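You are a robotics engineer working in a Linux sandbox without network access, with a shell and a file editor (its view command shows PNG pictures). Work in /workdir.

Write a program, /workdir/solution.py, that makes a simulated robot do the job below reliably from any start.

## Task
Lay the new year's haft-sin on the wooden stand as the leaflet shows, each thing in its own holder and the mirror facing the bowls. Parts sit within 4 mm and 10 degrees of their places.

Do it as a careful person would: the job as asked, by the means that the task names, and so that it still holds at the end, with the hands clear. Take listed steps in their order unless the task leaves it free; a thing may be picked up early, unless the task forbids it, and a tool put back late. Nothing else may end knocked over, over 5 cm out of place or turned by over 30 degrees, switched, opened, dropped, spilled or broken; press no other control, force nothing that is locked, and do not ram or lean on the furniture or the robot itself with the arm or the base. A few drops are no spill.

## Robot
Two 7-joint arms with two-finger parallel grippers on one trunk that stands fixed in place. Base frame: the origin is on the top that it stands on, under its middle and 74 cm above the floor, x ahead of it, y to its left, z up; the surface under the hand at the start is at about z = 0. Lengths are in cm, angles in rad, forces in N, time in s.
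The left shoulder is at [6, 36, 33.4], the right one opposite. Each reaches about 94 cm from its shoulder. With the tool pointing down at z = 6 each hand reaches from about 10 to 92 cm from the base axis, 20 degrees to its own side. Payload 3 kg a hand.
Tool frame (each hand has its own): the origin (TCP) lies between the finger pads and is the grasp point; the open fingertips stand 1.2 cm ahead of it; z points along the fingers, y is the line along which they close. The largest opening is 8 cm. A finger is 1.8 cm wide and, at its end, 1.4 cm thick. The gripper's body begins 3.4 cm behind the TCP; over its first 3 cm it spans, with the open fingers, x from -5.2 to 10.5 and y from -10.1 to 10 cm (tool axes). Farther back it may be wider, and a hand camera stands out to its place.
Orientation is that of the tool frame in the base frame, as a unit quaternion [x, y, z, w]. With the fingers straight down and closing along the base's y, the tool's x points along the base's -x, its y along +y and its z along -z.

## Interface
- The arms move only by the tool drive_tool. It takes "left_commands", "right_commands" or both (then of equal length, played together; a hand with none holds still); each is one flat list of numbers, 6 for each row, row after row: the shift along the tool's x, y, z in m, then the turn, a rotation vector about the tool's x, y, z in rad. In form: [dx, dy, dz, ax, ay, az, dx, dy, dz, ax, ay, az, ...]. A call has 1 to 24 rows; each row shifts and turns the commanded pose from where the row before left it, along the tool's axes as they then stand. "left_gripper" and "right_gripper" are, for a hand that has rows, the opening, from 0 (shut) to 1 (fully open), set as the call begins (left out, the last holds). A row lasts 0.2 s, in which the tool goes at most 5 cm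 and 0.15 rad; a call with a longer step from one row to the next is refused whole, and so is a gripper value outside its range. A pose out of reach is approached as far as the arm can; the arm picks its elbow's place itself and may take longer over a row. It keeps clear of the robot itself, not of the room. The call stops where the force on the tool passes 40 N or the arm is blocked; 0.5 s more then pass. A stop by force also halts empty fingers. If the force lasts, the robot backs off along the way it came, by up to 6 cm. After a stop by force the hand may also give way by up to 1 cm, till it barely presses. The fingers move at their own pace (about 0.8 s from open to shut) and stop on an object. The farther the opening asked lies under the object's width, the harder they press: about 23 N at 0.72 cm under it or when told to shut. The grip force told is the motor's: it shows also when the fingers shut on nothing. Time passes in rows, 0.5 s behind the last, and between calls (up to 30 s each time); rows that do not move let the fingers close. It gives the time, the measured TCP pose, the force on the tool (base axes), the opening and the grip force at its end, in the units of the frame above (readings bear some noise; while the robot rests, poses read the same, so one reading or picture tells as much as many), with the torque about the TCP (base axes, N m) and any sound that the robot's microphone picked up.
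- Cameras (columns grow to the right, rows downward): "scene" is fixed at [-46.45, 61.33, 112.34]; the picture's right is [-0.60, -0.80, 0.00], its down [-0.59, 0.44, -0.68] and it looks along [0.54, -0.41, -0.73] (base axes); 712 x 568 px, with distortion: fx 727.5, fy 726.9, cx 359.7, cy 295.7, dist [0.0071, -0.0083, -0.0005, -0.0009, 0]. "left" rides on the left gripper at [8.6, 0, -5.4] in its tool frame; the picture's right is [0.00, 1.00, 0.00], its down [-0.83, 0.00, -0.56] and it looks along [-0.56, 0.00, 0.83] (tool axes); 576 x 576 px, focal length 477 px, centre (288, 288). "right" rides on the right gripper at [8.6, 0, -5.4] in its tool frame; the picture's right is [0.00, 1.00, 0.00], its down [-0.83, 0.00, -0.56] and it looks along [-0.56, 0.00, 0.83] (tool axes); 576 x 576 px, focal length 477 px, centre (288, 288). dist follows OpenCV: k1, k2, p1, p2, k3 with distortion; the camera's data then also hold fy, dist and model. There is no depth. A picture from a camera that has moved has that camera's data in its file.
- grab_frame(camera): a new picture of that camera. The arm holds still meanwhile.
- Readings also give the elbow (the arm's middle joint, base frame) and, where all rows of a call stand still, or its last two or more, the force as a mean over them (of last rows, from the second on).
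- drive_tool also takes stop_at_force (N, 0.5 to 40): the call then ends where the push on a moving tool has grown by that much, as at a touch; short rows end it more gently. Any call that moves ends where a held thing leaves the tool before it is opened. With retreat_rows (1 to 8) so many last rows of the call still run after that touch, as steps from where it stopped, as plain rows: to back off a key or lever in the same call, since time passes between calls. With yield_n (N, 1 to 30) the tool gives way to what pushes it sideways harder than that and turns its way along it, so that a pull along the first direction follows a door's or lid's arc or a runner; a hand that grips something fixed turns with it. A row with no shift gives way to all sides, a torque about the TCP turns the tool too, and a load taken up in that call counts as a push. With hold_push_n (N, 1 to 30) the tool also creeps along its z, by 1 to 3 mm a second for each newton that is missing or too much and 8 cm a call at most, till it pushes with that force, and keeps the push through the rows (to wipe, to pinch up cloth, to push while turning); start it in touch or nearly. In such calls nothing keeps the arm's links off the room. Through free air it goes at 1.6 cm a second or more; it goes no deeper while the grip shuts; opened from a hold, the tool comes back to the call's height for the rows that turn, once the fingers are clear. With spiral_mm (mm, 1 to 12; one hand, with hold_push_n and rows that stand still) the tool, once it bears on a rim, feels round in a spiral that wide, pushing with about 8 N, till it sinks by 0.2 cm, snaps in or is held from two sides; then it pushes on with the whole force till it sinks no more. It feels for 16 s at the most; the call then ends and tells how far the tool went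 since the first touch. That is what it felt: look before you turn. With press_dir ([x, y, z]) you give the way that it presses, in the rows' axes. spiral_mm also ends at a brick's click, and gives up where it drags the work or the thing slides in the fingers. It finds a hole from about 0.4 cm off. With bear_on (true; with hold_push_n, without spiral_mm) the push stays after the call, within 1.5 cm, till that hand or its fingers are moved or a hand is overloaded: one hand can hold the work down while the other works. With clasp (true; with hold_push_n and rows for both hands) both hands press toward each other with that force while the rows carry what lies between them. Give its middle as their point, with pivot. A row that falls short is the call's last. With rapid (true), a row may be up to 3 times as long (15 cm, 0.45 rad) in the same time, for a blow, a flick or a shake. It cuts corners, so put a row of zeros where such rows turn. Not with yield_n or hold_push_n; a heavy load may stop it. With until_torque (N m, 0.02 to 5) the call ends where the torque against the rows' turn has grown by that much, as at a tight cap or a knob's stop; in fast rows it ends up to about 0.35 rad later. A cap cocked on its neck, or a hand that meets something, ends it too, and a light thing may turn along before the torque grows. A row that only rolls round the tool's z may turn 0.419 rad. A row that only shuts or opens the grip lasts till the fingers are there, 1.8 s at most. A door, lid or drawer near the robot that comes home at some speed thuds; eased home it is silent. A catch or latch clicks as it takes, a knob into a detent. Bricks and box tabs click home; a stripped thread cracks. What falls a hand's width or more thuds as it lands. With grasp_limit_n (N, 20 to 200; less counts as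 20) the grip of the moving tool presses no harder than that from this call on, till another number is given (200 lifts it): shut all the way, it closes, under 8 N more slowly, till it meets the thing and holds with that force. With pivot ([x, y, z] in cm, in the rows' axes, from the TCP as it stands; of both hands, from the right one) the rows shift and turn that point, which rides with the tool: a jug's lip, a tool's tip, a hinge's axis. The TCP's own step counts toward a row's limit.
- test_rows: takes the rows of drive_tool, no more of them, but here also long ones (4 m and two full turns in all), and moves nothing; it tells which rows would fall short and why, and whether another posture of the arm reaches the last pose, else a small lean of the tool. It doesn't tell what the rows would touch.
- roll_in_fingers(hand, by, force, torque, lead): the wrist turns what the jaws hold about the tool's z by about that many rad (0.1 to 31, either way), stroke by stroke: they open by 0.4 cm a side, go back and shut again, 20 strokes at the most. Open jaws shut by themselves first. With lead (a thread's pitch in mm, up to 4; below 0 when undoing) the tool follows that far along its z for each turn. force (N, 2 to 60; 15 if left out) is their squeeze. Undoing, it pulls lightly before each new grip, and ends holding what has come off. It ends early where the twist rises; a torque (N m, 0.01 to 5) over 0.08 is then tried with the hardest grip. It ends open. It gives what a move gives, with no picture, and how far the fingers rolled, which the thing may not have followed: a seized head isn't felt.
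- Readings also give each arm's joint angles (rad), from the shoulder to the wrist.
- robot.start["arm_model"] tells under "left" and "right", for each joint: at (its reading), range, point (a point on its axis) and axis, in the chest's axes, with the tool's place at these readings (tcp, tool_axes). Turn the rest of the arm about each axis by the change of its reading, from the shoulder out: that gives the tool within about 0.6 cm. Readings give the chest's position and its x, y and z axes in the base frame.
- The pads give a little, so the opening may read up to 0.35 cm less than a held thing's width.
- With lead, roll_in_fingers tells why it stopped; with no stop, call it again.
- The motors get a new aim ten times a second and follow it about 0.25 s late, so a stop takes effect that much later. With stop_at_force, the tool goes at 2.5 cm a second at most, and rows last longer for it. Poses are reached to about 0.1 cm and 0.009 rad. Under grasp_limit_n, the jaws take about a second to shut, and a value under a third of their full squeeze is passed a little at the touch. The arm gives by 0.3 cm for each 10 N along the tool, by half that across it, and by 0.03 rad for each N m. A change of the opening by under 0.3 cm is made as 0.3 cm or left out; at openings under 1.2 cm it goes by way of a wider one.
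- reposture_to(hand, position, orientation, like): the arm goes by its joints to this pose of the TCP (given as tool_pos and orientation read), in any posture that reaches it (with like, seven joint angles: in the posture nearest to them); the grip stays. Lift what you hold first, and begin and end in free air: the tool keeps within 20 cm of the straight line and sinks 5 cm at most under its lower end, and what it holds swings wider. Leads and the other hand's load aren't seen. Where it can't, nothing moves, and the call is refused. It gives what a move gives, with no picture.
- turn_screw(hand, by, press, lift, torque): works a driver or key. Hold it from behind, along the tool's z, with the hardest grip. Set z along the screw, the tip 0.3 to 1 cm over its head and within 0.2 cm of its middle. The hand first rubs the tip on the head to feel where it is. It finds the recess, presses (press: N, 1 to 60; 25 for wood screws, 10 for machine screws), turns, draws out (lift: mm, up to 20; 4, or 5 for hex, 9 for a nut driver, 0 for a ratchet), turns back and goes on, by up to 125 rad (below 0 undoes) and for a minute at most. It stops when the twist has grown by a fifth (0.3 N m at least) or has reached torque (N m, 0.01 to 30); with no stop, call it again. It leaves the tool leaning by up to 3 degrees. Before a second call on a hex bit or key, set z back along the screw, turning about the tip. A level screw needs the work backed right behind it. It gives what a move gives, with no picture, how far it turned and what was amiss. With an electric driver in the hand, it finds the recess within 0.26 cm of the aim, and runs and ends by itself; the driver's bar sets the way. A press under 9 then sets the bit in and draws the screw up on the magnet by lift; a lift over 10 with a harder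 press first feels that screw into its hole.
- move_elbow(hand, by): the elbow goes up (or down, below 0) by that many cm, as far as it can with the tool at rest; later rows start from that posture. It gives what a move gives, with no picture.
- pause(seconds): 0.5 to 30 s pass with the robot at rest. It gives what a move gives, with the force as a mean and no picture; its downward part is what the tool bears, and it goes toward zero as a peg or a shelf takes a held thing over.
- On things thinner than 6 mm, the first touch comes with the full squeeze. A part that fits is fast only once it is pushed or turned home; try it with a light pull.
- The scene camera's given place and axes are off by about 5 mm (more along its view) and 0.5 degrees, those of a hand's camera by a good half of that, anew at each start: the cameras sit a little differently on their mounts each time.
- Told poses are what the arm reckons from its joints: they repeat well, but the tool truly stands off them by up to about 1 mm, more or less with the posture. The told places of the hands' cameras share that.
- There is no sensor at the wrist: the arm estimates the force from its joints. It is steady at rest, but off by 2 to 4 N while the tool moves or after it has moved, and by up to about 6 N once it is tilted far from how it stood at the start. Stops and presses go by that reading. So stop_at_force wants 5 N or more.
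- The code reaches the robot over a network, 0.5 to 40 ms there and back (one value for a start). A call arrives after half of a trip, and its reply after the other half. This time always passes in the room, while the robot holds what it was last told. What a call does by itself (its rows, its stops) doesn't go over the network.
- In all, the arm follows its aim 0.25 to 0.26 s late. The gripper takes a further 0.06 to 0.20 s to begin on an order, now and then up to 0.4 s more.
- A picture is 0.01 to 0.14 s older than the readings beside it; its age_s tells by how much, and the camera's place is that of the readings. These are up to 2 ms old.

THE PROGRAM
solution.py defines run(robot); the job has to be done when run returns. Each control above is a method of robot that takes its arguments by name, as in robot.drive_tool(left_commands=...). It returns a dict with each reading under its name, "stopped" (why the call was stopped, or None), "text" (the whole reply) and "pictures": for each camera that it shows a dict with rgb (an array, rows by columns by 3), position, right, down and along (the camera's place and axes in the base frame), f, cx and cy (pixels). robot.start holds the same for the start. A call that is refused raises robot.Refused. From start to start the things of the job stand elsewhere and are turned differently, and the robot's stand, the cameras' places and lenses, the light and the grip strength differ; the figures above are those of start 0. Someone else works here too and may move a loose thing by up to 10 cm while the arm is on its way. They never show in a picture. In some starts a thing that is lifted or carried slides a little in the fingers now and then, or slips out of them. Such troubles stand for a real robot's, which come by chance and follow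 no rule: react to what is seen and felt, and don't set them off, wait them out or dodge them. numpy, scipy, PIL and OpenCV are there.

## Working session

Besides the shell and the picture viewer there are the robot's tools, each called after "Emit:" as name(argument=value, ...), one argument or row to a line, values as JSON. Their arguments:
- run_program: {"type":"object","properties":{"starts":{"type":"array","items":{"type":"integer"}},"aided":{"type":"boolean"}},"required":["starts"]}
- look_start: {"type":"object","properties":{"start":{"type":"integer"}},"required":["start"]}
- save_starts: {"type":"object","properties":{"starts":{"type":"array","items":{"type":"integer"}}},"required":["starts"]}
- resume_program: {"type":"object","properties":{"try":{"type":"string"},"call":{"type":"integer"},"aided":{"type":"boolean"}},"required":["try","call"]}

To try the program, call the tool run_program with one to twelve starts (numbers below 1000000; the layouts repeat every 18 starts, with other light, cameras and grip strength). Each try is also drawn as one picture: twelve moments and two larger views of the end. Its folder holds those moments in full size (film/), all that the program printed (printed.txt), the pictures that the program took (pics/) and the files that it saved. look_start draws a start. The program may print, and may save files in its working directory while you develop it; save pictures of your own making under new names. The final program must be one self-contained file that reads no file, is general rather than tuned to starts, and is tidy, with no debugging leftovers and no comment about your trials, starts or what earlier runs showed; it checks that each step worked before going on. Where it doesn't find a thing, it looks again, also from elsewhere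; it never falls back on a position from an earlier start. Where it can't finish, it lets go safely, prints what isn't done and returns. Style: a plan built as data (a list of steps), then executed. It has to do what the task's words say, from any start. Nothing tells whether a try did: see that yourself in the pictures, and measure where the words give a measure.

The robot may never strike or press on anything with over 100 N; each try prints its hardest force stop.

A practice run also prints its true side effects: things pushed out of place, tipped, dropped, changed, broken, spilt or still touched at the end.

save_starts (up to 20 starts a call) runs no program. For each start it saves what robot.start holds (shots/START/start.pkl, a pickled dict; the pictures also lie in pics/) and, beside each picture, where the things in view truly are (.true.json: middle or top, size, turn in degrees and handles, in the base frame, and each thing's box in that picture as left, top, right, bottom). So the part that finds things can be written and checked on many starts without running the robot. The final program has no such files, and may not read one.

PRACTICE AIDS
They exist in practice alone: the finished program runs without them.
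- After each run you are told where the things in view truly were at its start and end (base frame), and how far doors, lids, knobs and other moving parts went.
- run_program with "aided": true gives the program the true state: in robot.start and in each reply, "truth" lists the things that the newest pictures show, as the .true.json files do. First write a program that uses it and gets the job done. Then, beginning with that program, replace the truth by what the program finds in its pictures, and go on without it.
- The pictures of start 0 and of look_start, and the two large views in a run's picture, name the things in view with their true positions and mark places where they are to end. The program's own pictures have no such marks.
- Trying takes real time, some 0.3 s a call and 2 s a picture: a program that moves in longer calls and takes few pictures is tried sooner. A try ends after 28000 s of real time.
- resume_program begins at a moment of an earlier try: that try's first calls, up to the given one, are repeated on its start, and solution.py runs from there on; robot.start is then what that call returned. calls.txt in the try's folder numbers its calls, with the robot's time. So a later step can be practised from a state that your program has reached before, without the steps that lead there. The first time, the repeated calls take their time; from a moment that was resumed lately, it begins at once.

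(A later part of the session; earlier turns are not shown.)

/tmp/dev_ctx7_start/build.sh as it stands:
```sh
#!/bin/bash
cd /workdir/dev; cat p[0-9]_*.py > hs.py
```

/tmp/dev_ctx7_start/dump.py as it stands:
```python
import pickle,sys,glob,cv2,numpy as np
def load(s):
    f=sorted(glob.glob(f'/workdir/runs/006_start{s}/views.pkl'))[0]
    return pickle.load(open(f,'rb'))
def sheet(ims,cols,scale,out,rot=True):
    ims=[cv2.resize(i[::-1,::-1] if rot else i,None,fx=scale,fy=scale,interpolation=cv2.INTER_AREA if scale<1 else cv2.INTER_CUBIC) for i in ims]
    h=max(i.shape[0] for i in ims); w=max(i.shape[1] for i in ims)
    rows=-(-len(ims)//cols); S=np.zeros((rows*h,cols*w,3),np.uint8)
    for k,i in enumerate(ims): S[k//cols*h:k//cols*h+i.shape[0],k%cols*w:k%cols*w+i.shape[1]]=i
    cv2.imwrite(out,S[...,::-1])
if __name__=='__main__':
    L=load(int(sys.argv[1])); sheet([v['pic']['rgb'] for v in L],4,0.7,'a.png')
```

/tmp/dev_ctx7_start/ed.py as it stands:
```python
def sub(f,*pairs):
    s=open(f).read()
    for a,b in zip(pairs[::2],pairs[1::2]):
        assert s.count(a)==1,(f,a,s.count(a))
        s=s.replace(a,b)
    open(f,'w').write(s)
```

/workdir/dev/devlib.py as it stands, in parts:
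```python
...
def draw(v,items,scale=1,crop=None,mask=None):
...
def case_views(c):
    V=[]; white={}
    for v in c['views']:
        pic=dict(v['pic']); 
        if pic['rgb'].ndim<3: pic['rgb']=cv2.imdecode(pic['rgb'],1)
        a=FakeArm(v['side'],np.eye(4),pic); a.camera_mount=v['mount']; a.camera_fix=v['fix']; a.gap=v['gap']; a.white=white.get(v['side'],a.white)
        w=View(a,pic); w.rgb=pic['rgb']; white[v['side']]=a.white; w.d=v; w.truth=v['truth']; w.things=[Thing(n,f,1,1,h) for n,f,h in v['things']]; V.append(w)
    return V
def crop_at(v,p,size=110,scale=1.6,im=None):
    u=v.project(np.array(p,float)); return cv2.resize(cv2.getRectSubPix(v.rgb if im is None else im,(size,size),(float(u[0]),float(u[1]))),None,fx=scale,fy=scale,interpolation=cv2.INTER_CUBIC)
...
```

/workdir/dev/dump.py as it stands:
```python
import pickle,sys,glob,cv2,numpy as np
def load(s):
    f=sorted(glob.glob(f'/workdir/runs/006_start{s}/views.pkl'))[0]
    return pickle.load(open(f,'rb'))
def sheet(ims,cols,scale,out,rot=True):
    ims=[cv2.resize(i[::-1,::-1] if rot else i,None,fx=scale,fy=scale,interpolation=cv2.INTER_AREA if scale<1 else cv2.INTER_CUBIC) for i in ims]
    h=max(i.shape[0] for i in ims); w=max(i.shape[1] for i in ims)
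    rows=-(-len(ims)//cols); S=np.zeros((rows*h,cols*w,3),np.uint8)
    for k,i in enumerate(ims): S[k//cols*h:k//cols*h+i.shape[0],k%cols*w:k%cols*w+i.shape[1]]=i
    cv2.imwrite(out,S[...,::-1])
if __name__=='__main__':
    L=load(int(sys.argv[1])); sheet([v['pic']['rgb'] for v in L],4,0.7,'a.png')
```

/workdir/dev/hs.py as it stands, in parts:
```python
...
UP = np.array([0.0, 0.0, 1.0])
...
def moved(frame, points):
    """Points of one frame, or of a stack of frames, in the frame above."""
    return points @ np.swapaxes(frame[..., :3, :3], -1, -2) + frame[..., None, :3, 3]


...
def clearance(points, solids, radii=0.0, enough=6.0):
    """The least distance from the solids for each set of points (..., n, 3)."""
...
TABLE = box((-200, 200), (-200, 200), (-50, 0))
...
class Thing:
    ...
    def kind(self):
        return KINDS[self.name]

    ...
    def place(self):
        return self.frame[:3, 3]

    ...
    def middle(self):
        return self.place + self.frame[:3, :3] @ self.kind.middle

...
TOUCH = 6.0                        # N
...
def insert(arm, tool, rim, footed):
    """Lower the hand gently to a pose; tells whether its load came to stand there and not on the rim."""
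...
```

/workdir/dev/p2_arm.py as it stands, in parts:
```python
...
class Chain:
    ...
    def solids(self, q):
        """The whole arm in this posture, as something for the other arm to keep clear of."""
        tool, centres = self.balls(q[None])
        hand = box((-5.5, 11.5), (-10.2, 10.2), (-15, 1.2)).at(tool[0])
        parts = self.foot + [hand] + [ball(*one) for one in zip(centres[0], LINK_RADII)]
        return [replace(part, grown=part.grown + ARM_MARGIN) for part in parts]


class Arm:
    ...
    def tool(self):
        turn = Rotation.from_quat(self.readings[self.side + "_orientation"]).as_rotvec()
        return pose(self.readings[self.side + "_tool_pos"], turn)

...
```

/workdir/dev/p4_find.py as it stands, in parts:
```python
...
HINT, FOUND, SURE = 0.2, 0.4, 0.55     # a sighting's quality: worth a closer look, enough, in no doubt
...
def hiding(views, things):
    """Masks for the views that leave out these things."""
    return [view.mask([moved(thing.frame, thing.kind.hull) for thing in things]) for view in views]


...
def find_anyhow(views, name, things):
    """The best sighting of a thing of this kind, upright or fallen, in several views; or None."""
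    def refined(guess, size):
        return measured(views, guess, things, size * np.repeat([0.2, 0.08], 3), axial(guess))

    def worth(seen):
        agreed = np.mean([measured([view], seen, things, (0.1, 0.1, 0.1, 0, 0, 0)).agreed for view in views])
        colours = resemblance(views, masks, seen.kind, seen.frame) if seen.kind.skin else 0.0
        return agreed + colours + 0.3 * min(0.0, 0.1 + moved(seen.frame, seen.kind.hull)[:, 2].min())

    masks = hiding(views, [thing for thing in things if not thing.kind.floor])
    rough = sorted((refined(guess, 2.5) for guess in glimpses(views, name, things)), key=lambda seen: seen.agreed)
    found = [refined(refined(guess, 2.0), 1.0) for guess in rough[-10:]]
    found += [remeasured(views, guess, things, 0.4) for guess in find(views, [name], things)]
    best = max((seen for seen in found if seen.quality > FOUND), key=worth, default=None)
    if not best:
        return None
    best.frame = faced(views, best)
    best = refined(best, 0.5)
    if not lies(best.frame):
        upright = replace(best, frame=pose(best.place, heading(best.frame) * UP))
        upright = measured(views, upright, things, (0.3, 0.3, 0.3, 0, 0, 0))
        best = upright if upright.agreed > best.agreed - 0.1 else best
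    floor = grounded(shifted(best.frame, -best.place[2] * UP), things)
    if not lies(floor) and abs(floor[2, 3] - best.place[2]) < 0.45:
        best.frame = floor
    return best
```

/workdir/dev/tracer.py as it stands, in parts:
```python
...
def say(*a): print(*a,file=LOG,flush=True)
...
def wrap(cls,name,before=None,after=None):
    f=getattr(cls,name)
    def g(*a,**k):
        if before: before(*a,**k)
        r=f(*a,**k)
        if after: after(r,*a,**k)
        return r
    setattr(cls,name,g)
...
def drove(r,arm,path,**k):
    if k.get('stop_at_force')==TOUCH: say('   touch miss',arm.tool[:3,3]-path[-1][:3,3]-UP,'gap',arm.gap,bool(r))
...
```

```bash
cd /workdir/dev; cat p6_scene.py
```

```text
# ------------------------------------------------------------------------------ looking about

# Views of the table, for the left hand and mirrored for the right: target, distance, yaw, lean.
SURVEY = [((50, 16, 0), 58, 0, -15), ((18, 18, 0), 55, 0, -45), ((18, 56, 0), 55, 40, -35),
          ((50, 52, 0), 58, 10, -15)]
STAND_VIEWS = [(70, -22), (0, -5), (-90, -15), (-160, -28)]
SEARCH_SPOTS = grid([8, 28, 48, 66], np.linspace(-66, 66, 7), [0])
UNSEEN = {"leaflet": box((45, 80), (-90, 90), (0, 27)),       # where these may be till they are found
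          "mirror": box((-5, 80), (-90, 90), (0, 18))}
MOVABLE = [name for name, kind in KINDS.items() if kind.grip]
FINDING_ORDER = [["stand"], ["leaflet"], ["rack"], ["egg rest"], ["mirror"], MOVABLE]


@dataclass
class Outlook:
    """A posture to look from."""
    cost: float
    along: np.ndarray              # the way that the camera looks
    joints: np.ndarray


class Scene:
    """What is known of the table, and the looks of the empty hands that keep it up to date."""

    def __init__(self, robot):
        readings = dict(robot.start)
        self.arms = [Arm(robot, readings, side) for side in ("left", "right")]
        self.things, self.last_seen = [], {}

    def named(self, name):
        return next((thing for thing in self.things if thing.name == name), None)

    def missing(self, names):
        return [name for name in names
                if sum(thing.name == name for thing in self.things) < KINDS[name].count]

    def lose(self, thing, place):
        self.things.remove(thing)
        self.last_seen[thing.name] = np.array([*place[:2], 2.0])

    def other(self, arm):
        return self.arms[arm is self.arms[0]]

    def room_along(self, arm, postures):
        """The room that the arm has in these postures: to the robot, and to everything else."""
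        idle = self.other(arm)
        standing = [solid for thing in self.things for solid in thing.solids()]
        standing += [solid for name, solid in UNSEEN.items() if not self.named(name)]
        return arm.chain.room(postures, MAST + idle.chain.solids(idle.joints), [TABLE, *WALL, *standing])

    def travel(self, arm, q):
        """Take the empty hand to a posture, over everything on the table; tells whether it could."""
        def cost(way):
            own, world = self.room_along(arm, way)
            slack = max(0.0, LINK_ROOM + 0.5 - min(world[0], world[-1]))
            return crowding(np.maximum(own, -1), world + slack).max() + 0.01 * len(way)

        if arm.tool[2, 3] < TRAVEL_HEIGHT - 1:
            arm.drive([at_height(arm.tool, TRAVEL_HEIGHT)])
        if arm.gap < OPEN - 0.2:
            arm.set_gap(OPEN)
        tried = []
        while np.abs(arm.joints - q).max() > 0.03:
            ways = joint_ways(arm.joints, q)
            for count in (5, len(ways)):
                costs = [np.inf if i in tried else cost(way) for i, way in enumerate(ways[:count])]
                if min(costs) < np.inf:
                    break
            tried.append(np.argmin(costs))
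            if min(costs) == np.inf or len(tried) > 4:
                return False
            if arm.swing(ways[tried[-1]]):
                break
        return True

    def take_over(self, arm):
        """Get the other arm out of this one's way."""
        self.travel(self.other(arm), PARKED)

    def ease(self, arm, postures):
        """What it costs to look from these postures; endless where there is too little room."""
        own, world = self.room_along(arm, postures)
        return 2 * arm.chain.strain(postures) + crowding(own - 1.5, world - 1.0)

    def look_from(self, arm, target, distance, yaw, lean):
        """A list with the view from there, or an empty one if the arm can't get there."""
        self.take_over(arm)
        postures = arm.chain.postures(viewpoint(target, distance, yaw * arm.sign * DEG, lean * DEG)[None])[1]
        for q in postures:
            if self.ease(arm, q[None])[0] < np.inf and self.travel(arm, q):
                return [picture(arm)]
        return []

    def outlooks(self, arm, target, distances, leans, screens=()):
        """Postures with a free sight of the target, the easiest first."""
        screens = [*screens, *MAST, *[solid for one in self.arms for solid in one.chain.foot]]
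        screens += [solid for thing in self.things for solid in thing.solids()
                    if not thing.kind.floor and np.linalg.norm((thing.middle - target)[:2]) > 2]
        sides = grid(distances, np.arange(-180, 180, 15) * DEG, np.array(leans) * DEG)
        tools = np.array([viewpoint(target, *side) for side in sides])
        index, postures = arm.chain.postures(tools)
        index, postures = (part[tools[index, 0, 3] > -2] for part in (index, postures))      # not behind the mast
        if not len(index):
            return []
        sights = np.linspace(target, moved(tools[index], CAMERA_AT[None])[:, 0], 30, axis=1)[:, 2:]
        costs = self.ease(arm, postures) + 0.1 * sides[index, 0] + 2 * squeeze(clearance(sights, screens), 0.5, 3)
        return [Outlook(costs[i], tools[index[i], :3, :3] @ CAMERA_ALONG, postures[i])
                for i in np.argsort(costs) if costs[i] < np.inf]

    def views_from(self, arm, outlooks, count, apart, views=()):
        """These views and more, up to the count, from the first outlooks that are this angle apart."""
        views = list(views)
        for outlook in outlooks:
            if (len(views) < count and all(outlook.along @ view.frame[:3, 2] < np.cos(apart) for view in views)
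                    and self.travel(arm, outlook.joints)):
                views.append(picture(arm))
        return views

    def look_round(self, target, count, distances=(38, 48)):
        """Up to this many views of a place, from sides that are well apart."""
        views = []
        for arm in sorted(self.arms, key=lambda arm: abs(np.linalg.norm(target - arm.chain.shoulder) - 50)):
            if len(views) < count:
                self.take_over(arm)
                views = self.views_from(arm, self.outlooks(arm, target, distances, (0, -15)), count, 30 * DEG, views)
        return views

    def confirmed(self, thing):
        """Whether a sighting is good, or else is borne out by a closer look."""
        views = self.look_round(thing.middle, 2) if thing.kind.grip and thing.quality < SURE else []
        if views:
            seen = remeasured(views, thing, self.things, 0.7)
            thing.frame, thing.quality = seen.frame, seen.quality
        return thing.quality > FOUND

    def take_stock(self, names, views):
        """Enter what the views show of these kinds, and look for the rest where they show least."""
        def enter(views):
            for group in FINDING_ORDER:
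                found = find(views, self.missing(name for name in group if name in names), self.things, HINT)
                self.things += [thing for thing in found if self.confirmed(thing)]

        def coverage(spot):
            return sum(view.shows(Thing("apple", pose(spot)), self.things) > 0.9 for view in views)

        enter(views)
        for spot in sorted(SEARCH_SPOTS, key=coverage) if self.missing(names) else ():
            enter(self.look_round(spot, 2))
            if not self.missing(names):
                return

    def survey(self):
        """Find the stand, set the cameras right by its holders, and find everything round it."""
        for arm in self.arms:
            back = shifted(arm.tool, (min(0, 58 - arm.tool[0, 3]), 0, 2))
            arm.drive([back, at_height(back, 40)])
        for arm in sorted(self.arms, key=lambda arm: -arm.sign * arm.tool[1, 3]):
            self.travel(arm, PARKED)
        views = [view for arm in self.arms for target, *rest in SURVEY
                 for view in self.look_from(arm, np.array(target) * (1, arm.sign, 1), *rest)]
        self.take_stock(["stand"], views)
        stand = self.named("stand")
        if not stand:
            raise DeadEnd("the stand was not found")
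        top = stand.place + STAND_TOP * UP
        for arm in self.arms[::-1]:
            close = [view for side in STAND_VIEWS for view in self.look_from(arm, top, 42, *side)]
            fit = calibrate(close, stand) if len(close) > 1 else None
            if not fit or fit.agreed < 0.6:
                raise DeadEnd("the stand's holders could not be made out")
            stand.frame = arm.stand = fit.frame
            views += close
        self.take_stock(KINDS, views)

    def search(self, name):
        """Look for a thing, upright or fallen: where it was last seen, then all over the table."""
        near = self.last_seen.get(name, self.named("stand").place)
        for spot in [near, *sorted(SEARCH_SPOTS, key=lambda spot: np.linalg.norm(spot - near))]:
            for glimpsed in glimpses(self.look_round(spot, 2), name, self.things)[:1]:
                views = self.look_round(glimpsed.middle, 3, (30, 38, 48))
                seen = find_anyhow(views, name, self.things)
                if seen:
                    self.things.append(seen)
                    for view in views:
                        self.refresh(view, but=seen)
                    return
        raise DeadEnd(f"the {name} was not found")

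    def find_lost(self):
        while self.missing(MOVABLE):
            self.search(self.missing(MOVABLE)[0])

    def refresh(self, view, but=None):
        """Bring the loose things up to date with a view; gives those that it should show but doesn't."""
        unsure = [thing for thing in self.things if thing.kind.grip and not thing.holder and thing is not but]
        gone = []
        for thing in unsure[:]:
            if view.shows(thing, self.things) > 0.7 and view.depth(thing.middle) < 65:
                seen = remeasured([view], thing, self.things, 0.5)
                if seen.quality > FOUND:
                    thing.frame = seen.frame
                    unsure.remove(thing)
                else:
                    gone.append(thing)
        sure = [thing for thing in self.things if thing not in unsure]
        for seen in find([view], {thing.name for thing in unsure}, sure):
            thing = min((thing for thing in unsure if thing.name == seen.name),
                        key=lambda thing: np.linalg.norm(thing.place - seen.place))
            if (not lies(thing.frame) and np.linalg.norm(thing.place - seen.place) < 13
                    and (thing in gone or seen.quality > 0.8 and view.depth(seen.middle) < 65)):
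                thing.frame = seen.frame
                gone = [other for other in gone if other is not thing]
        return gone

    def review_stand(self, count):
        """Look whether the stand is still in its place, and follow it if not; gives the views."""
        stand = self.named("stand")
        views = self.look_round(stand.place + STAND_TOP * UP, count)
        guesses = [stand, *find(views, ["stand"], [])] if views else []
        seen = max((measured(views, guess, self.things, (0.5, 0.5, 0, 0, 0, DEG)) for guess in guesses),
                   key=lambda seen: seen.agreed, default=stand)
        shift = seen.frame @ np.linalg.inv(stand.frame)
        if seen.quality > FOUND and np.linalg.norm(seen.place - stand.place) + 20 * abs(heading(shift)) > 0.3:
            for thing in [stand, *[thing for thing in self.things if thing.holder]]:
                thing.frame = shift @ thing.frame
            for arm in self.arms:
                arm.stand = shift @ arm.stand
        return views

    def stand_shift(self, view, near):
        """The move that takes the stand, round a pose on it, to where the view shows it."""
        stand = self.named("stand")
        seen, pushed = (measured([view], replace(stand, frame=view.arm.stand), self.things,
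                                 (size, size, 0.08, 0, 0, 1.4 * size * DEG), near) for size in (0.15, 0.4))
        return (pushed if pushed.agreed > seen.agreed + 0.1 else seen).frame @ np.linalg.inv(stand.frame)


def picture(arm):
    """A view from the arm's camera, once the arm has come to rest."""
    arm.call("pause", seconds=0.5)
    return View(arm, arm.robot.grab_frame(camera=arm.side)["pictures"][arm.side])
```

```bash
cd /workdir/dev; cat p7_job.py; cat tracer.py
```

```text
# ------------------------------------------------------------------------------ doing the job

HOVER = 2.5                        # of a foot over its holder, where both are measured
TOUCH = 6.0                        # N
SEAT_TRIES = [(0, 0), (0, 0), (1, 0), (-1, 0), (0, 1), (0, -1), (2, 0), (-2, 0)]     # across and along the jaws
FAR_SLIDE = (0.8, 0.15, 0.7, 0.04, 0.15, 0.04)         # how far a thing may have slid in the jaws
ATTEMPTS = 10                      # for each step of the plan
IN_PLACE = (0.3, 0.37)             # how far a laid thing may be off: at first, and once it was laid anew
UPRIGHT = 8 * DEG


class Job(Scene):
    """Takes the things to their holders."""

    def __init__(self, robot):
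        super().__init__(robot)
        self.attempts, self.layings = Counter(), Counter()

    def goal(self, holder):
        return self.named("stand").frame @ pose((HOLDERS[holder].x, HOLDERS[holder].y, STAND_TOP))

    def undone(self):
        return [step for step in PLAN if all(thing.holder != step["holder"] for thing in self.things)]

    def line_up(self, thing, goal):
        """Bring a hand over the thing, in a posture from which it can reach the goal; gives its route."""
        for _ in range(4):
            planned = [other.middle for other in self.things]
            for route in varied(plan_routes(self.arms, thing, goal, self.things)):
                self.take_over(route.arm)
                if self.travel(route.arm, route.joints) and route.arm.can_follow(route.path):
                    break
            else:
                return None
            if thing in self.refresh(picture(route.arm)):
                self.lose(thing, thing.middle)
                raise Trouble(f"the {thing.name} is not where it was seen")
            if all(np.linalg.norm(other.middle - was) < 1 for other, was in zip(self.things, planned)):
                return route
        raise Trouble(f"the things round the {thing.name} keep moving")

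    def pick(self, route, thing):
        """Grasp the thing; gives its frame in the tool's."""
        arm, hold, yaw = route.arm, route.hold, route.carry[0, 3]
        entry = backed(hold.tool(thing, yaw), ENTRY)
        arm.move([at_height(entry, TRAVEL_HEIGHT), entry], gap=hold.gap)
        seen = remeasured([picture(arm)], thing, self.things, 0.4)
        if seen.quality < FOUND:
            self.lose(thing, thing.middle)
            raise Trouble(f"the {thing.name} is not under the hand")
        thing.frame, thing.holder = seen.frame, None
        grasp = hold.tool(thing, yaw)
        arm.move([backed(grasp, ENTRY - 1)])
        if not arm.drive([grasp], stop_at_force=10):
            arm.set_gap(0)
        if not grips(arm, thing):
            self.lose(thing, thing.middle)
            let_go(arm, hold)
            raise Trouble(f"the fingers did not get hold of the {thing.name}")
        return hold.held(thing, arm.tool)

    def watch(self, arm, thing, count):
        """Up to this many views of what the hand holds, by the other hand: best from low and along the jaws."""
        watcher = self.other(arm)
        screens = [ball(point, 0.5) for point in moved(arm.tool, HAND_BODY)]
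        screens += [ball(*one) for one in zip(arm.chain.balls(arm.joints[None])[1][0], LINK_RADII)]
        outlooks = self.outlooks(watcher, thing.place + 1.5 * UP, (24, 30, 38, 46), (0, 10, 20, 30), screens)
        outlooks.sort(key=lambda one: one.cost - 14 * (one.along @ arm.tool[:3, 1]) ** 2)
        return self.views_from(watcher, outlooks, count, apart=28 * DEG)

    def sight_in_hand(self, arm, thing, held, goal, watched):
        """Measure the held thing against the stand; gives its frame in the tool's, and the goal.

        The grasp tells its height better than the views do, unless those from two sides show that it has slid.
        """
        thing.frame = arm.tool @ held
        views = self.watch(arm, thing, watched) if watched else []
        check_grip(arm, thing)
        own = picture(arm)
        tool, shift = own.tool, self.stand_shift(own, goal)
        for view in views:
            view.screens += [part for part in (*own.screens, moved(tool, HAND_BODY))
                             if view.depth(part).min() < view.depth(tool[:3, 3])]
            view.told = shift @ np.linalg.inv(self.stand_shift(view, goal)) @ view.told
        thing.frame = tool @ held
        seen = measured([own, *views], thing, self.things, thing.kind.slide, level(tool))
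        seen.frame = shifted(seen.frame, (thing.middle - seen.middle) * UP)
        slid = measured([own, *views], thing, self.things, FAR_SLIDE, level(tool)) if views else seen
        thing.frame = slid.frame if slid.agreed > seen.agreed + 0.25 else seen.frame
        return np.linalg.inv(tool) @ thing.frame, shift @ goal

    def setting(self, route, thing, held, goal):
        """The tool pose, turned as little as may be, that sets what it holds at the goal.

        Where that is tight the hand goes round the thing, or leaves a stout one askew to settle by itself.
        """
        arm, kind, carried = route.arm, thing.kind, route.arm.tool @ held
        turn = turn_onto(carried[:3, 2], goal[:3, 2]) if kind.round else carried[:3, :3] @ turn_between(carried, goal)
        ways = [(yaw, share) for yaw in (np.arange(-24, 25, 4) * DEG if kind.round else [0])
                for share in ((1, 0.5, 0) if kind.stout else [1])]
        tools = np.array([pose(turn=yaw * UP) @ pose(turn=share * turn) @ arm.tool for yaw, share in ways])
        tools = shifted(tools, goal[:3, 3] - (tools @ held)[:, :3, 3])
        solids = [TABLE] + [solid for other in self.things if other is not thing for solid in other.solids()]
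        postures, reached = arm.chain.follow(np.tile(arm.joints, (len(tools), 1)), tools[:, None])
        links = arm.chain.room(postures[:, 0], [], WALL, solids)[1]
        costs = (squeeze(hand_room(tools, route.hold.gap, solids), 0, 0.8) + squeeze(links, 0, 2) + 9 * ~reached
                 + [4 * abs(yaw) + 25 * (1 - share) * np.linalg.norm(turn) for yaw, share in ways])
        if costs.min() == np.inf:
            raise Trouble(f"the hand has no room to set the {thing.name} down as it holds it")
        return tools[np.argmin(costs)]

    def seat(self, route, thing, grasped, holder):
        """Lower the thing into the holder; where it does not go in, lift it, look again and try anew."""
        arm, kind, rim = route.arm, thing.kind, HOLDERS[holder].top - STAND_TOP
        held, seen = grasped, self.goal(holder)
        for tried, aside in enumerate(SEAT_TRIES):
            arm.move([shifted(self.setting(route, thing, held, seen), (rim + HOVER) * UP)], stride=2.0)
            held, seen = self.sight_in_hand(arm, thing, grasped, self.goal(holder), min(kind.watched + tried, 2))
            aim = shifted(seen, kind.leeway * level(arm.tool)[:3, :2] @ aside)
            arm.move([shifted(self.setting(route, thing, held, aim), (rim + HOVER - 0.5) * UP)], stride=0.8)
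            seated = insert(arm, shifted(arm.tool, aim[:3, 3] - (arm.tool @ held)[:3, 3]), rim, kind.footed)
            check_grip(arm, thing)
            thing.frame = arm.tool @ held
            if seated:
                return
            arm.move([shifted(arm.tool, UP)])
        raise Trouble(f"the {thing.name} does not go down into its place")

    def bring(self, route, thing, holder=None):
        """Take the thing into the holder, or else to the table; after trouble put it back, if it is still held."""
        arm, way = route.arm, tool_pose(route.carry)
        held = self.pick(route, thing)
        grasp, origin = arm.tool, thing.frame
        try:
            arm.move([at_height(grasp, way[0, 2, 3])], stride=1.5)
            check_grip(arm, thing)
            arm.move(way, stride=3.0, swing=0.1)
            check_grip(arm, thing)
            if holder:
                self.seat(route, thing, held, holder)
            else:
                set_down(arm, [], route.release)
                check_grip(arm, thing)
                thing.frame = route.release @ held
        except Trouble:
            arm.call("pause", seconds=1)
            self.take_over(arm)
            if grips(arm, thing):
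                nearest = np.argmin(np.linalg.norm(way[:, :2, 3] - arm.tool[:2, 3], axis=1))
                set_down(arm, [at_height(arm.tool, way[nearest, 2, 3]), *way[nearest::-1]], grasp)
                thing.frame = origin
                let_go(arm, route.hold)
            else:
                self.lose(thing, arm.tool[:3, 3])
            raise
        self.take_over(arm)
        if lies(origin) and not holder:
            self.lose(thing, thing.middle)
        let_go(arm, route.hold)

    def sits(self, thing, holder, views, spread):
        """Whether the views, each set right by the stand, show the thing in the holder."""
        if not views:
            return False
        goal = self.goal(holder)
        for view in views:
            view.told = np.linalg.inv(self.stand_shift(view, goal)) @ view.told
        seen = measured(views, thing, self.things, spread, pose(thing.middle))
        thing.frame, thing.quality = faced(views, seen), seen.quality
        off = thing.middle - replace(thing, frame=goal).middle
        return (thing.quality > FOUND and max(np.hypot(*off[:2]), abs(off[2])) < IN_PLACE[self.layings[holder] > 1]
                and np.linalg.norm(turn_between(goal, thing.frame)) < UPRIGHT)

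    def check(self, thing, holder, views):
        """Whether the thing sits in the holder; where the views leave a doubt, look round it."""
        thing.frame = self.goal(holder)
        laid = (self.sits(thing, holder, views, (0.3, 0.3, 0, 0.03, 0.03, 0)) and thing.quality > 0.8
                or self.sits(thing, holder, self.look_round(thing.middle, 3), (0.6, 0.6, 0.5, 0.12, 0.12, 0)))
        thing.holder = holder if laid else None
        return laid

    def make_way(self, thing, goal):
        """Set the thing, or one that stands in its way, down where that frees a route to the goal."""
        for mover, spot in islice(detours(self.arms, thing, goal, self.things), 4):
            route = self.line_up(mover, spot)
            if route:
                return self.bring(route, mover)
        self.lose(thing, thing.middle)
        raise Trouble(f"no arm can bring the {thing.name} to its place")

    def attempt(self, name, holder):
        """Try once to get a thing of this kind into the holder, or to clear the way for that."""
        self.find_lost()
        goal = self.goal(holder)
        thing = min((thing for thing in self.things if thing.name == name and not thing.holder),
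                    key=lambda thing: np.linalg.norm(thing.place - goal[:3, 3]) - 1e3 * lies(thing.frame))
        if np.linalg.norm(thing.place - goal[:3, 3]) < IN_PLACE[1] and tilt(thing.frame) < UPRIGHT:
            found = thing.frame
            if self.check(thing, holder, []):
                return
            thing.frame = found
        route = None if toppled(thing) else self.line_up(thing, goal)
        if not route:
            return self.make_way(thing, goal)
        self.bring(route, thing, holder)
        self.layings[holder] += 1
        if not self.check(thing, holder, [picture(route.arm)]):
            self.lose(thing, goal[:3, 3])

    def inspect(self):
        """Look over the whole stand, and strike out what no longer sits in its holder."""
        views = self.review_stand(4)
        self.find_lost()
        for thing in [thing for thing in self.things if thing.holder]:
            if not self.check(thing, thing.holder, [view for view in views if view.shows(thing, self.things) > 0.5]):
                self.lose(thing, thing.middle)

    def execute(self):
        """Work through the plan, always at the first step that isn't done; inspect after trouble and at the end."""
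        while self.undone():
            step = self.undone()[0]
            self.attempts[step["holder"]] += 1
            if self.attempts[step["holder"]] > ATTEMPTS:
                raise DeadEnd(f"the {step['thing']} does not come to sit in the {step['holder']}")
            try:
                self.attempt(step["thing"], step["holder"])
            except Trouble:
                self.inspect()
            else:
                if not self.undone():
                    self.inspect()


def level(tool):
    """A level frame at the TCP, with y along the jaws."""
    return pose(tool[:3, 3], np.arctan2(-tool[0, 1], tool[1, 1]) * UP)


def grips(arm, thing):
    return 0.6 * thing.kind.width < arm.gap < thing.kind.width + 0.4


def check_grip(arm, thing):
    if not grips(arm, thing):
        raise Trouble(f"the {thing.name} is no longer in the fingers")


def insert(arm, tool, rim, footed):
    """Lower the hand gently to a pose; tells whether its load came to stand there and not on the rim."""
    def height():
        return (arm.tool[2, 3] - tool[2, 3]) / rim

    touched = (arm.drive([shifted(tool, (rim + 0.3) * UP)], stride=0.4, stop_at_force=TOUCH)
               or arm.drive([shifted(tool, -0.8 * UP)], stride=(rim + 1.3) / 23, stop_at_force=TOUCH))
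    if touched and footed and 0.3 < height() < 1.2:
        sank = arm.drive([arm.tool], hold_push_n=3, spiral_mm=5, press_dir=(-UP @ tool[:3, :3]).tolist())
        return height() < (0.55 if sank else 0.3)
    return touched and height() < 0.3


def set_down(arm, way, tool):
    """Take the hand along a way to just over a pose, and lower it till what it holds touches."""
    arm.drive([*way, shifted(tool, 3 * UP)], stride=2.0, swing=0.1)
    arm.drive([at_height(arm.tool, tool[2, 3] - 1)], stride=0.2, stop_at_force=TOUCH)


def let_go(arm, hold):
    """Open the fingers a little, so that the thing settles between them, then wide, and draw them back."""
    arm.set_gap(arm.gap + 0.47)
    arm.set_gap(hold.gap)
    arm.move([backed(arm.tool, ENTRY)], stride=1.0)


def run(robot):
    job = Job(robot)
    try:
        job.survey()
        job.execute()
    except (Trouble, DeadEnd) as reason:
        print(f"Stopped: {reason}.")
    for arm in job.arms:
        job.travel(arm, PARKED)
    for step in job.undone():
        print(f"Not done: step {step['step']}, the {step['thing']} into the {step['holder']}.")
# dev-only tracing of hs.Job
import resource,faulthandler,sys,pickle,traceback,time,numpy as np,cv2
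sys.path.insert(0,'/workdir/dev')
import hs
from hs import *
from devlib import NAMES,vec
LOG=open('trace.txt','w'); VIEWS=[]; STATE={'truth':[],'n':0,'t':0,'job':None}
faulthandler.enable(LOG)
def say(*a): print(*a,file=LOG,flush=True)
class Spy:
    def __init__(s,r): s._r=r; s.start=r.start; s.Refused=r.Refused
    def __getattr__(s,n):
        f=getattr(s._r,n)
        def g(**k):
            STATE['n']+=1
            r=f(**k)
            if n=='grab_frame': STATE['truth']=r.get('truth') or []; STATE['pic']=r['pictures'][k['camera']]
            if n=='test_rows' and 'fall short' in r['text']: say('   test_rows:',r['text'][:200].replace('\n',' '))
            if r.get('time'): STATE['t']=r['time']
            if 'left the tool' in (r.get('stopped') or ''): say('   DROP at',r['left_tool_pos'] if 'left_commands' in k else r['right_tool_pos'])
            elif r.get('stopped') and not k.get('stop_at_force')==TOUCH: say('   stopped',n,r['stopped'][:150])
            return r
        return g
def true_of(th):
    tr=[t for t in STATE['truth'] if NAMES.get(t['name'])==th.name]
    return min(tr,key=lambda t:np.linalg.norm(np.array(t['centre'])-th.middle)) if tr else None
def true_err(th):
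    t=true_of(th)
    if not t: return ''
    return 'err %s truetilt %s'%(np.r_[th.middle[:2]-t['centre'][:2],moved(th.frame,th.kind.hull)[:,2].min()-t['foot_top_z'][0] if lies(th.frame) else th.place[2]-t['foot_top_z'][0]],t['tilt'])
def wrap(cls,name,before=None,after=None):
    f=getattr(cls,name)
    def g(*a,**k):
        if before: before(*a,**k)
        r=f(*a,**k)
        if after: after(r,*a,**k)
        return r
    setattr(cls,name,g)
def keep(v,arm):
    v.n=len(VIEWS); VIEWS.append(dict(side=arm.side,pic=dict(STATE['pic'],rgb=cv2.imencode('.png',STATE['pic']['rgb'])[1]),gap=arm.gap,mount=arm.camera_mount,fix=arm.camera_fix.copy(),truth=STATE['truth'],fits=[],things=[(t.name,t.frame.copy(),t.holder) for t in STATE['job'].things],tool=arm.tool,call=STATE['n']))
wrap(hs,'picture',after=keep)
wrap(Scene,'__init__',before=lambda job,r:STATE.update(job=job))
def meas(r,views,thing,things,spread,pivot=None):
    names=[sys._getframe(i).f_code.co_name for i in (2,3,4)]
    caller=next(n for n in names if n not in('remeasured','<genexpr>','<listcomp>','g'))
    if caller in('sightings','refresh','refined','worth','find_anyhow'): return
    for w in views: VIEWS[w.n]['fits'].append((caller,r.name,thing.frame.copy(),camera_frame(VIEWS[w.n]['pic'])@np.linalg.inv(w.told)@r.frame))
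    P=thing.frame if pivot is None else pivot
    d=vec(np.linalg.inv(P)@r.frame@np.linalg.inv(thing.frame)@P)
    if r.name=='stand':
        if names[1]=='sight_in_hand' or caller!='stand_shift': say(f'   v{views[0].n} stand a{r.agreed:.2f} {d[:3]}')
    else: say(f'   v{[v.n for v in views]} {caller} {r.name} q{r.quality:.2f} a{r.agreed:.2f} change {d} tilt {tilt(r.frame)/DEG:.1f}',true_err(r))
wrap(hs,'measured',after=meas)
wrap(Scene,'survey',after=lambda r,job:say('survey t',STATE['t'],'views',len(VIEWS),[(t.name,round(t.quality,2)) for t in job.things if t.quality<.7],'missing',job.missing(KINDS),vec(job.named('stand').frame),*[vec(a.camera_fix) for a in job.arms]))
wrap(Job,'attempt',before=lambda job,n,h:say('LAY',n,h,'t',STATE['t'],'call',STATE['n']))
wrap(Job,'inspect',before=lambda job:say('LAY inspect t',STATE['t'],'call',STATE['n']))
wrap(Scene,'search',before=lambda job,*a:say('  SEARCH',a,job.last_seen.get(a[0])),after=lambda r,job,n:found(job.things[-1]))
def found(th):
    say('  FOUND',th.middle,'tilt',round(tilt(th.frame)/DEG),'az',round(azimuth(th.frame)/DEG),'q%.2f a%.2f'%(th.quality,th.agreed),true_err(th),'v',len(VIEWS)-1)
    for v in VIEWS[-3:]:
        v['fits'].append(('search',th.name,th.frame.copy(),th.frame.copy()))
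        if true_of(th): v['fallen']=(th.name,true_of(th))
wrap(Scene,'travel',after=lambda r,job,arm,q:r or say('   NO TRAVEL',arm.side,arm.joints,q))
wrap(Job,'line_up',after=lambda r,job,th,g:say('  route',th.name,r and (r.arm.side,r.carry[0]/[1,1,1,DEG,DEG],r.carry[-1]/[1,1,1,DEG,DEG],round(r.cost,1),r.hold.grip,round(r.hold.lift,1)),'cpu',round(time.process_time())))
wrap(Job,'pick',after=lambda r,job,route,th:say('  held',vec(r)[:3],'gap',route.arm.gap))
def drove(r,arm,path,**k):
    if k.get('stop_at_force')==TOUCH: say('   touch miss',arm.tool[:3,3]-path[-1][:3,3]-UP,'gap',arm.gap,bool(r))
wrap(Job,'watch',after=lambda r,job,arm,th,n:say('  watch',len(r)==n,[(round(np.arctan2(*(th.place-v.frame[:3,3])[1::-1])/DEG),round(np.arcsin(unit(v.frame[:3,3]-th.place)[2])/DEG)) for v in r]))
def sat(r,job,th,holder,views,spread):
    if views: say('  sits',r,th.name,'off',th.middle-moved(job.goal(holder),th.kind.middle[None])[0],'tilt %.1f q%.2f'%(tilt(th.frame)/DEG,th.quality))
wrap(Job,'sits',after=sat)
wrap(Job,'make_way',before=lambda *a:say('  MAKE WAY'))
wrap(Arm,'drive',after=drove)
oi=Trouble.__init__
def ti(s,*a):
    say('  TROUBLE',*a,'t',STATE.get('t'),'call',STATE['n'])
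    oi(s,*a)
Trouble.__init__=ti
DeadEnd.__init__=lambda s,*a:(say('  TROUBLE DEADEND',*a),Exception.__init__(s,*a))[1]
def verdict():
    """true errors of the things against their holders, from the newest truths"""
    last={}
    for v in VIEWS:
        for t in v['truth']:
            n=NAMES.get(t['name'])
            if n=='candle': n+='L' if t['centre'][1]>STATE['job'].named('stand').place[1] else 'R'
            last[n]=t
    if 'stand' not in last: return
    S=true_stand=pose((*last['stand']['centre'][:2],0),(0,0,(last['stand']['yaw']+90)*DEG)); out=[]; ok=True
    for st in PLAN:
        n=st['thing']+({'left socket':'L','right socket':'R'}.get(st['holder'],'')); h=HOLDERS[st['holder']]
        if n not in last: out.append(n+' unseen'); ok=False; continue
        t=last[n]; e=np.r_[np.array(t['centre'][:2])-moved(S,np.array([[h.x,h.y,0]]))[0,:2],t['foot_top_z'][0]-1.8]
        if np.linalg.norm(e)>.21 or t['tilt']>3: out.append(f"{n} {e} tilt {t['tilt']}")
        ok&=np.linalg.norm(e)<.4 and t['tilt']<10
    say('VERDICT','ok' if ok else 'BAD',last['stand']['centre'],*out)
def run(robot,main=None):
    t0=time.process_time()
    try: (main or hs.run)(Spy(robot))
    except Exception: say(traceback.format_exc()[-900:]); print(traceback.format_exc()[-150:])
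    try: verdict()
    except Exception: say(traceback.format_exc()[-300:])
    say('END t',STATE.get('t'),'cpu',round(time.process_time()-t0),'views',len(VIEWS),'MB',resource.getrusage(0).ru_maxrss//1024); pickle.dump(VIEWS,open('views.pkl','wb'))
```

```bash
cd /workdir/dev; cat ed.py; cat t_fall.py; cat mk_fallen.py; cat sm.sh; cat t_fplan.py
```

```text
def sub(f,*pairs):
    s=open(f).read()
    for a,b in zip(pairs[::2],pairs[1::2]):
        assert s.count(a)==1,(f,a,s.count(a))
        s=s.replace(a,b)
    open(f,'w').write(s)
from devlib import *
C=pickle.load(open('fallen.pkl','rb')); ims=[]; OUT={}
idx=[int(a) for a in sys.argv[2:]] or range(len(C)); nv=int(sys.argv[1])
for i in idx:
    c=C[i]; V=case_views(c)[:nv]; t=c['truth']; things=V[0].things; t0=time.time()
    for th in things:
        if th.name!='stand' and th.kind.grip:
            tr=[x for v in V for x in v.truth if NAMES.get(x['name'])==th.name]
            if tr:
                x=min(tr,key=lambda x:np.linalg.norm(np.array(x['centre'])-th.middle))
                if np.linalg.norm(np.array(x['centre'])-th.middle)>1: th.frame=shifted(th.frame,np.array(x['centre'])-th.middle)
    f=find_anyhow(V,c['name'],things)
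    if f:
        OUT[i]=f.frame
        print(i,c['name'],'true',t['tilt'],'got %.0f'%(tilt(f.frame)/DEG),'err',f.middle-t['centre'],'q%.2f a%.2f %.1fs'%(f.quality,f.agreed,time.time()-t0),'***'*int(abs(tilt(f.frame)/DEG-t['tilt'])>6 or np.linalg.norm(f.middle-t['centre'])>.35))
        for v in V[:4]: ims.append(crop_at(v,t['centre'],120,1.5,draw(v,[(f.frame,f.kind)])))
    else: print(i,c['name'],t['tilt'],'NONE ***')
if len(idx)<12: sheet(ims,8,1,'a.png')
else: pickle.dump(OUT,open('fallen_fit.pkl','wb'))
import pickle,glob,sys,os
C=pickle.load(open('fallen.pkl','rb')) if os.path.exists('fallen.pkl') else []
for run in sys.argv[1:]:
  for f in sorted(glob.glob(f'/workdir/runs/{run}_*/views.pkl')):
    L=pickle.load(open(f,'rb')); last=None
    for i,v in enumerate(L):
        if 'fallen' in v:
            if v['fallen'] is not last and (last is None or v['fallen'][1]!=last[1]): C.append(dict(run=f.split('/')[3],name=v['fallen'][0],truth=v['fallen'][1],views=[],first=i))
            last=v['fallen']; C[-1]['views'].append(v)
pickle.dump(C,open('fallen.pkl','wb')); print(len(C))
#!/bin/bash
# short summary of traces: sm.sh 013
for d in /workdir/runs/$1_*; do echo "== $(basename $d) $(tail -1 $d/trace.txt | cut -c1-60) touches $(grep -c 'touch miss' $d/trace.txt) $(grep VERDICT $d/trace.txt | cut -c1-300)"; grep -E "^LAY|TROUBLE|DROP|SEARCH|FOUND|MAKE|sits False|watch False|Error|test_rows|stopped|NO TRAVEL" $d/trace.txt | awk '/^LAY/{l=$0;next}{if(l!=""){print l;l=""};print}' | cut -c1-${2:-130} | head -${3:-25}; done
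from t_plan import *
from multiprocessing import Pool
C=pickle.load(open('fallen.pkl','rb')); F=pickle.load(open('fallen_fit.pkl','rb'))
def go(i):
    c=C[i]; arms,_=setup(0); things=[Thing(n,f,1,1,h) for n,f,h in c['views'][0]['things']]
    if i not in F or c['name']=='mirror': return
    th=Thing(c['name'],F[i]); things.append(th); stand=[t for t in things if t.name=='stand'][0]
    st=[s for s in PLAN if s['thing']==th.name and not any(t.holder==s['holder'] for t in things)][0]; h=HOLDERS[st['holder']]; goal=stand.frame@pose((h.x,h.y,STAND_TOP))
    t0=time.process_time(); head=f"{i} {th.name} {th.middle} tilt {tilt(th.frame)/DEG:.0f} az {azimuth(th.frame)/DEG:.0f}"
    rs=[] if toppled(th) else plan_routes(arms,th,goal,things); what='direct'
    if not rs:
        d=next(detours(arms,th,goal,things),None)
        if d: what=f'{"self" if d[0] is th else d[0].name}>{d[1][:2,3]}'; rs=plan_routes(arms,d[0],d[1],things)
    if rs: r=rs[0]; print(head,what,r.arm.side,'leans',np.array(r.hold.leans)/DEG,'grip',r.hold.grip,'lift %.1f cost %.1f'%(r.hold.lift,r.cost),'%.0fs'%(time.process_time()-t0),flush=True)
    else: print(head,'FAIL ****','%.0fs'%(time.process_time()-t0),flush=True)
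if __name__=='__main__':
    with Pool(2) as p: p.map(go,[int(a) for a in sys.argv[1:]] or range(len(C)),1)
```

```bash
cd /workdir/dev; export OMP_NUM_THREADS=1 OPENBLAS_NUM_THREADS=1
cat > /tmp/e1.py <<'E'
import sys; sys.path.insert(0,'/workdir/dev')
from ed import sub
sub('p4_find.py',
'''        return agreed + colours + 0.3 * min(0.0, 0.1 + moved(seen.frame, seen.kind.hull)[:, 2].min())

    masks = hiding(views, [thing for thing in things if not thing.kind.floor])
''','''        return agreed + colours + 0.3 * min(0.0, 0.1 + clearance(moved(seen.frame, seen.kind.hull), taken))

    masks = hiding(views, [thing for thing in things if not thing.kind.floor])
    taken = [TABLE] + [thing.solids()[0] for thing in things if thing.kind.stout or thing.name == "stand"]
''',
'''    best = max((seen for seen in found if seen.quality > FOUND), key=worth, default=None)
''','''    found = [seen for seen in found if seen.quality > FOUND and clearance(seen.middle[None], taken) > 0.3]
    best = max(found, key=worth, default=None)
''')
sub('tracer.py','''def drove(r,arm,path,**k):
    if k.get('stop_at_force')==TOUCH: say('   touch miss',arm.tool[:3,3]-path[-1][:3,3]-UP,'gap',arm.gap,bool(r))
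''','''def inserted(r,arm,tool,rim,footed): say('   touch miss',arm.tool[:3,3]-tool[:3,3],'gap',arm.gap,'seated' if r else 'NOT SEATED')
wrap(hs,'insert',after=inserted)
''',"wrap(Arm,'drive',after=drove)\n","")
E
python3 /tmp/e1.py; ./build.sh; python3 -c "
import pickle; C=pickle.load(open('fallen.pkl','rb')); print(len(C), sorted({c['run'] for c in C}))"; python3 mk_fallen.py 024 025; (time python3 t_fall.py 3) 2>&1 | grep -E '\*\*\*|real|garlic'
```

```text
37 ['023_start10', '023_start12', '023_start14', '023_start16', '023_start17']
59
0 mirror 87 NONE ***
2 garlic true 135 got 133 err [0.   0.1  0.07] q1.00 a0.73 8.6s 
16 mirror 90 NONE ***
24 apple true 85 got 101 err [0.02 0.11 0.04] q0.99 a0.70 5.9s ***
25 garlic true 0 got 0 err [-0.04 -0.06 -0.05] q1.00 a0.79 5.2s 
31 mirror 90 NONE ***
34 garlic true 0 got 0 err [ 0.02 -0.01 -0.05] q0.87 a0.61 6.6s 
44 garlic true 0 got 3 err [ 0.04 -0.07 -0.05] q1.00 a0.75 8.8s 
48 garlic true 0 got 0 err [-0.03 -0.06 -0.05] q0.96 a0.67 6.5s 
49 garlic 86 NONE ***
51 garlic 34 NONE ***
52 garlic true 17 got 14 err [ 0.09 -0.16 -0.02] q0.84 a0.59 8.6s 
53 garlic true 75 got 81 err [ 0.05  0.23 -0.02] q0.71 a0.62 8.4s ***
55 garlic 75 NONE ***
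real	6m34.054s
```

```bash
cd /workdir/dev; export OMP_NUM_THREADS=1 OPENBLAS_NUM_THREADS=1; cat devlib.py; cat > t_g.py <<'E'
from devlib import *
C=pickle.load(open('fallen.pkl','rb')); ims=[]
for i in map(int,sys.argv[1:]):
    c=C[i]; V=case_views(c); t=c['truth']; print(i,c['run'],c['first'],len(V),t['centre'],t['tilt'],[(x.name,x.place[:2].round(1)) for x in V[0].things if np.linalg.norm(x.middle-t['centre'])<9])
    for v in V[:3]: ims.append(crop_at(v,t['centre'],200,1.6,draw(v,[])))
sheet(ims,6,1,'a.png')
E
python3 t_g.py 49 51 53 55
```

```text
import pickle,sys,glob,cv2,numpy as np,time
sys.path.insert(0,'/workdir/dev')
import hs
from hs import *
from dump import load,sheet
np.set_printoptions(precision=2,suppress=True,linewidth=170)
NAMES={'sumac bowl':'sumac','samanu bowl':'samanu','coin bowl':'coins','oleaster bowl':'oleaster','vinegar bowl':'vinegar','garlic bowl':'garlic','wheatgrass bowl':'wheatgrass','small apple':'apple','brass mirror':'mirror','red taper candle':'candle','blue wooden egg':'blue egg','yellow wooden egg':'yellow egg','leaflet':'leaflet','candle holder':'rack','egg rest':'egg rest','wooden stand':'stand'}
class FakeArm:
    def __init__(s,side,tool,pic):
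        s.side=side; s.gap=8.0; s.camera_fix=np.eye(4); s.camera_mount=np.linalg.inv(tool)@camera_frame(pic); s.white=np.full(3,5.2,"f4")
def views_of(s):
    L=load(s); arms={}; V=[]
    for v in L:
        if v['side'] not in arms: arms[v['side']]=FakeArm(v['side'],v['tool'],v['pic'])
        w=View(arms[v['side']],v['pic']); w.rgb=v['pic']['rgb']; w.tag=v['tag']; w.truth=v['truth']; V.append(w)
    T=[]
    for v in L:
        for x in v['truth']:
            if not any(x['name']==t['name'] and np.allclose(x['centre'],t['centre'],atol=.5) for t in T): T.append(x)
    return arms,V,pickle.load(open("/workdir/dev/lay.pkl","rb"))[s%18]
def draw(v,items,scale=1,crop=None,mask=None):
    im=v.rgb.astype("u1")
    if mask is not None: im[mask<.5]//=2
    im=cv2.resize(im,None,fx=scale,fy=scale,interpolation=cv2.INTER_CUBIC); allp=[]
    for frame,shapes in items:
        p,n=v.contours(frame,shapes) if isinstance(shapes,Kind) else v.outline(frame,shapes,3); uv=(v.project(moved(frame,p))+.5)*scale-.5; allp.append(uv)
        for u in uv:
            if abs(u).max()<5000: cv2.circle(im,(int(round(u[0])),int(round(u[1]))),0 if scale<2 else 1,(255,0,255),-1)
    if crop:
        uv=np.vstack(allp); c=(uv.min(0)+uv.max(0))/2
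        im=cv2.getRectSubPix(im,(crop,crop),(float(int(c[0])),float(int(c[1]))))
    return im
def vec(F): return np.r_[F[:3,3],Rotation.from_matrix(F[:3,:3]).as_rotvec()/DEG]
def true_frame(t):
    n=NAMES[t['name']]; F=pose((t['centre'][0],t['centre'][1],t['foot_top_z'][0]),(0,0,(t['yaw']+90)*DEG if not KINDS[n].round else 0))
    if n=='leaflet': F=F@pose((-9.65,0,0))
    return F
def calibrated(s):
    FX=pickle.load(open('/workdir/dev/fx.pkl','rb')); arms,V,T=views_of(s)
    for side in arms: arms[side].camera_fix=FX[s,side]
    return arms,V,pickle.load(open("/workdir/dev/lay.pkl","rb"))[s%18]
def old_views(run):
    B=pickle.load(open(f'/workdir/runs/{run}_start12/log.pkl','rb')); fx=np.load('/workdir/dev/ba1.npy'); out=[]
    for b in B:
        if b['cam']=='scene': out.append(None); continue
        st=b['st']; side=b['cam']; tool=pose(st[side+'_tool_pos'],Rotation.from_quat(st[side+'_orientation']).as_rotvec())
        a=FakeArm(side,tool,b['pic']); f=fx[:6] if side=='right' else fx[6:12]; a.camera_fix=pose(f[:3],f[3:]); a.gap=st[side+'_finger_gap']
        out.append(View(a,b['pic']))
    return out
def run_views(run,only=None):
    L=pickle.load(open(sorted(glob.glob(f'/workdir/runs/{run}*/views.pkl'),key=len)[0],'rb')); V=[]; white={}
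    for i,v in enumerate(L):
        if only is not None and i not in only and i>8: V.append(None); continue
        if v['pic']['rgb'].ndim<3: v['pic']['rgb']=cv2.imdecode(v['pic']['rgb'],1)
        a=FakeArm(v['side'],np.eye(4),v['pic']); a.camera_mount=v['mount']; a.camera_fix=v['fix']; a.gap=v['gap']; a.white=white.get(v['side'],a.white)
        w=View(a,v['pic']); w.rgb=v['pic']['rgb']; white[v['side']]=a.white; w.d=v; w.truth=v['truth']; w.things=[Thing(n,f,1,1,h) for n,f,h in v['things']]; V.append(w)
    return V
def show_fits(V,idx,cols=3,scale=1,out='a.png',only=None,pick=slice(None)):
    sheet([draw(V[i],[(f[3],KINDS[f[1]]) for f in V[i].d['fits'] if only is None or f[1]==only][pick],scale) for i in idx],cols,1,out)
def case_views(c):
    V=[]; white={}
    for v in c['views']:
        pic=dict(v['pic']); 
        if pic['rgb'].ndim<3: pic['rgb']=cv2.imdecode(pic['rgb'],1)
        a=FakeArm(v['side'],np.eye(4),pic); a.camera_mount=v['mount']; a.camera_fix=v['fix']; a.gap=v['gap']; a.white=white.get(v['side'],a.white)
        w=View(a,pic); w.rgb=pic['rgb']; white[v['side']]=a.white; w.d=v; w.truth=v['truth']; w.things=[Thing(n,f,1,1,h) for n,f,h in v['things']]; V.append(w)
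    return V
def crop_at(v,p,size=110,scale=1.6,im=None):
    u=v.project(np.array(p,float)); return cv2.resize(cv2.getRectSubPix(v.rgb if im is None else im,(size,size),(float(u[0]),float(u[1]))),None,fx=scale,fy=scale,interpolation=cv2.INTER_CUBIC)
def survey_views(run):
    L=pickle.load(open(f'/workdir/dev/sv/{run}.pkl','rb')); V=case_views(dict(views=L))
    n=next(i for i,v in enumerate(V) if len(v.things)>1); n=min(n,16)
    fix={s:[w for w in V if w.arm.side==s][-1].arm.camera_fix for s in('left','right')}
    for v in V: v.arm.camera_fix=fix[v.arm.side]
    T=[]
    for x in [x for v in V[:n] for x in v.truth]:
        if not any(x['name']==t['name'] and np.allclose(x['centre'],t['centre'],atol=.5) for t in T): T.append(x)
    return V[:n],V[-1].things,T
SURVEYS=[f.split('/')[-1][:-4] for f in sorted(glob.glob('/workdir/dev/sv/*.pkl'))]
49 025_start15 115 3 [31.5, 0.7, 4.5] 86 []
51 025_start8 62 3 [33.4, -10.8, 5.0] 34 [('candle', array([40.6, -8.4]))]
53 025_start8 111 3 [33.6, -14.6, 4.6] 75 [('stand', array([ 33.2, -20. ])), ('wheatgrass', array([ 34.2, -20.1]))]
55 025_start8 154 21 [33.5, -14.5, 4.6] 75 [('stand', array([ 33.2, -20. ])), ('wheatgrass', array([ 34.1, -20.1]))]
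```

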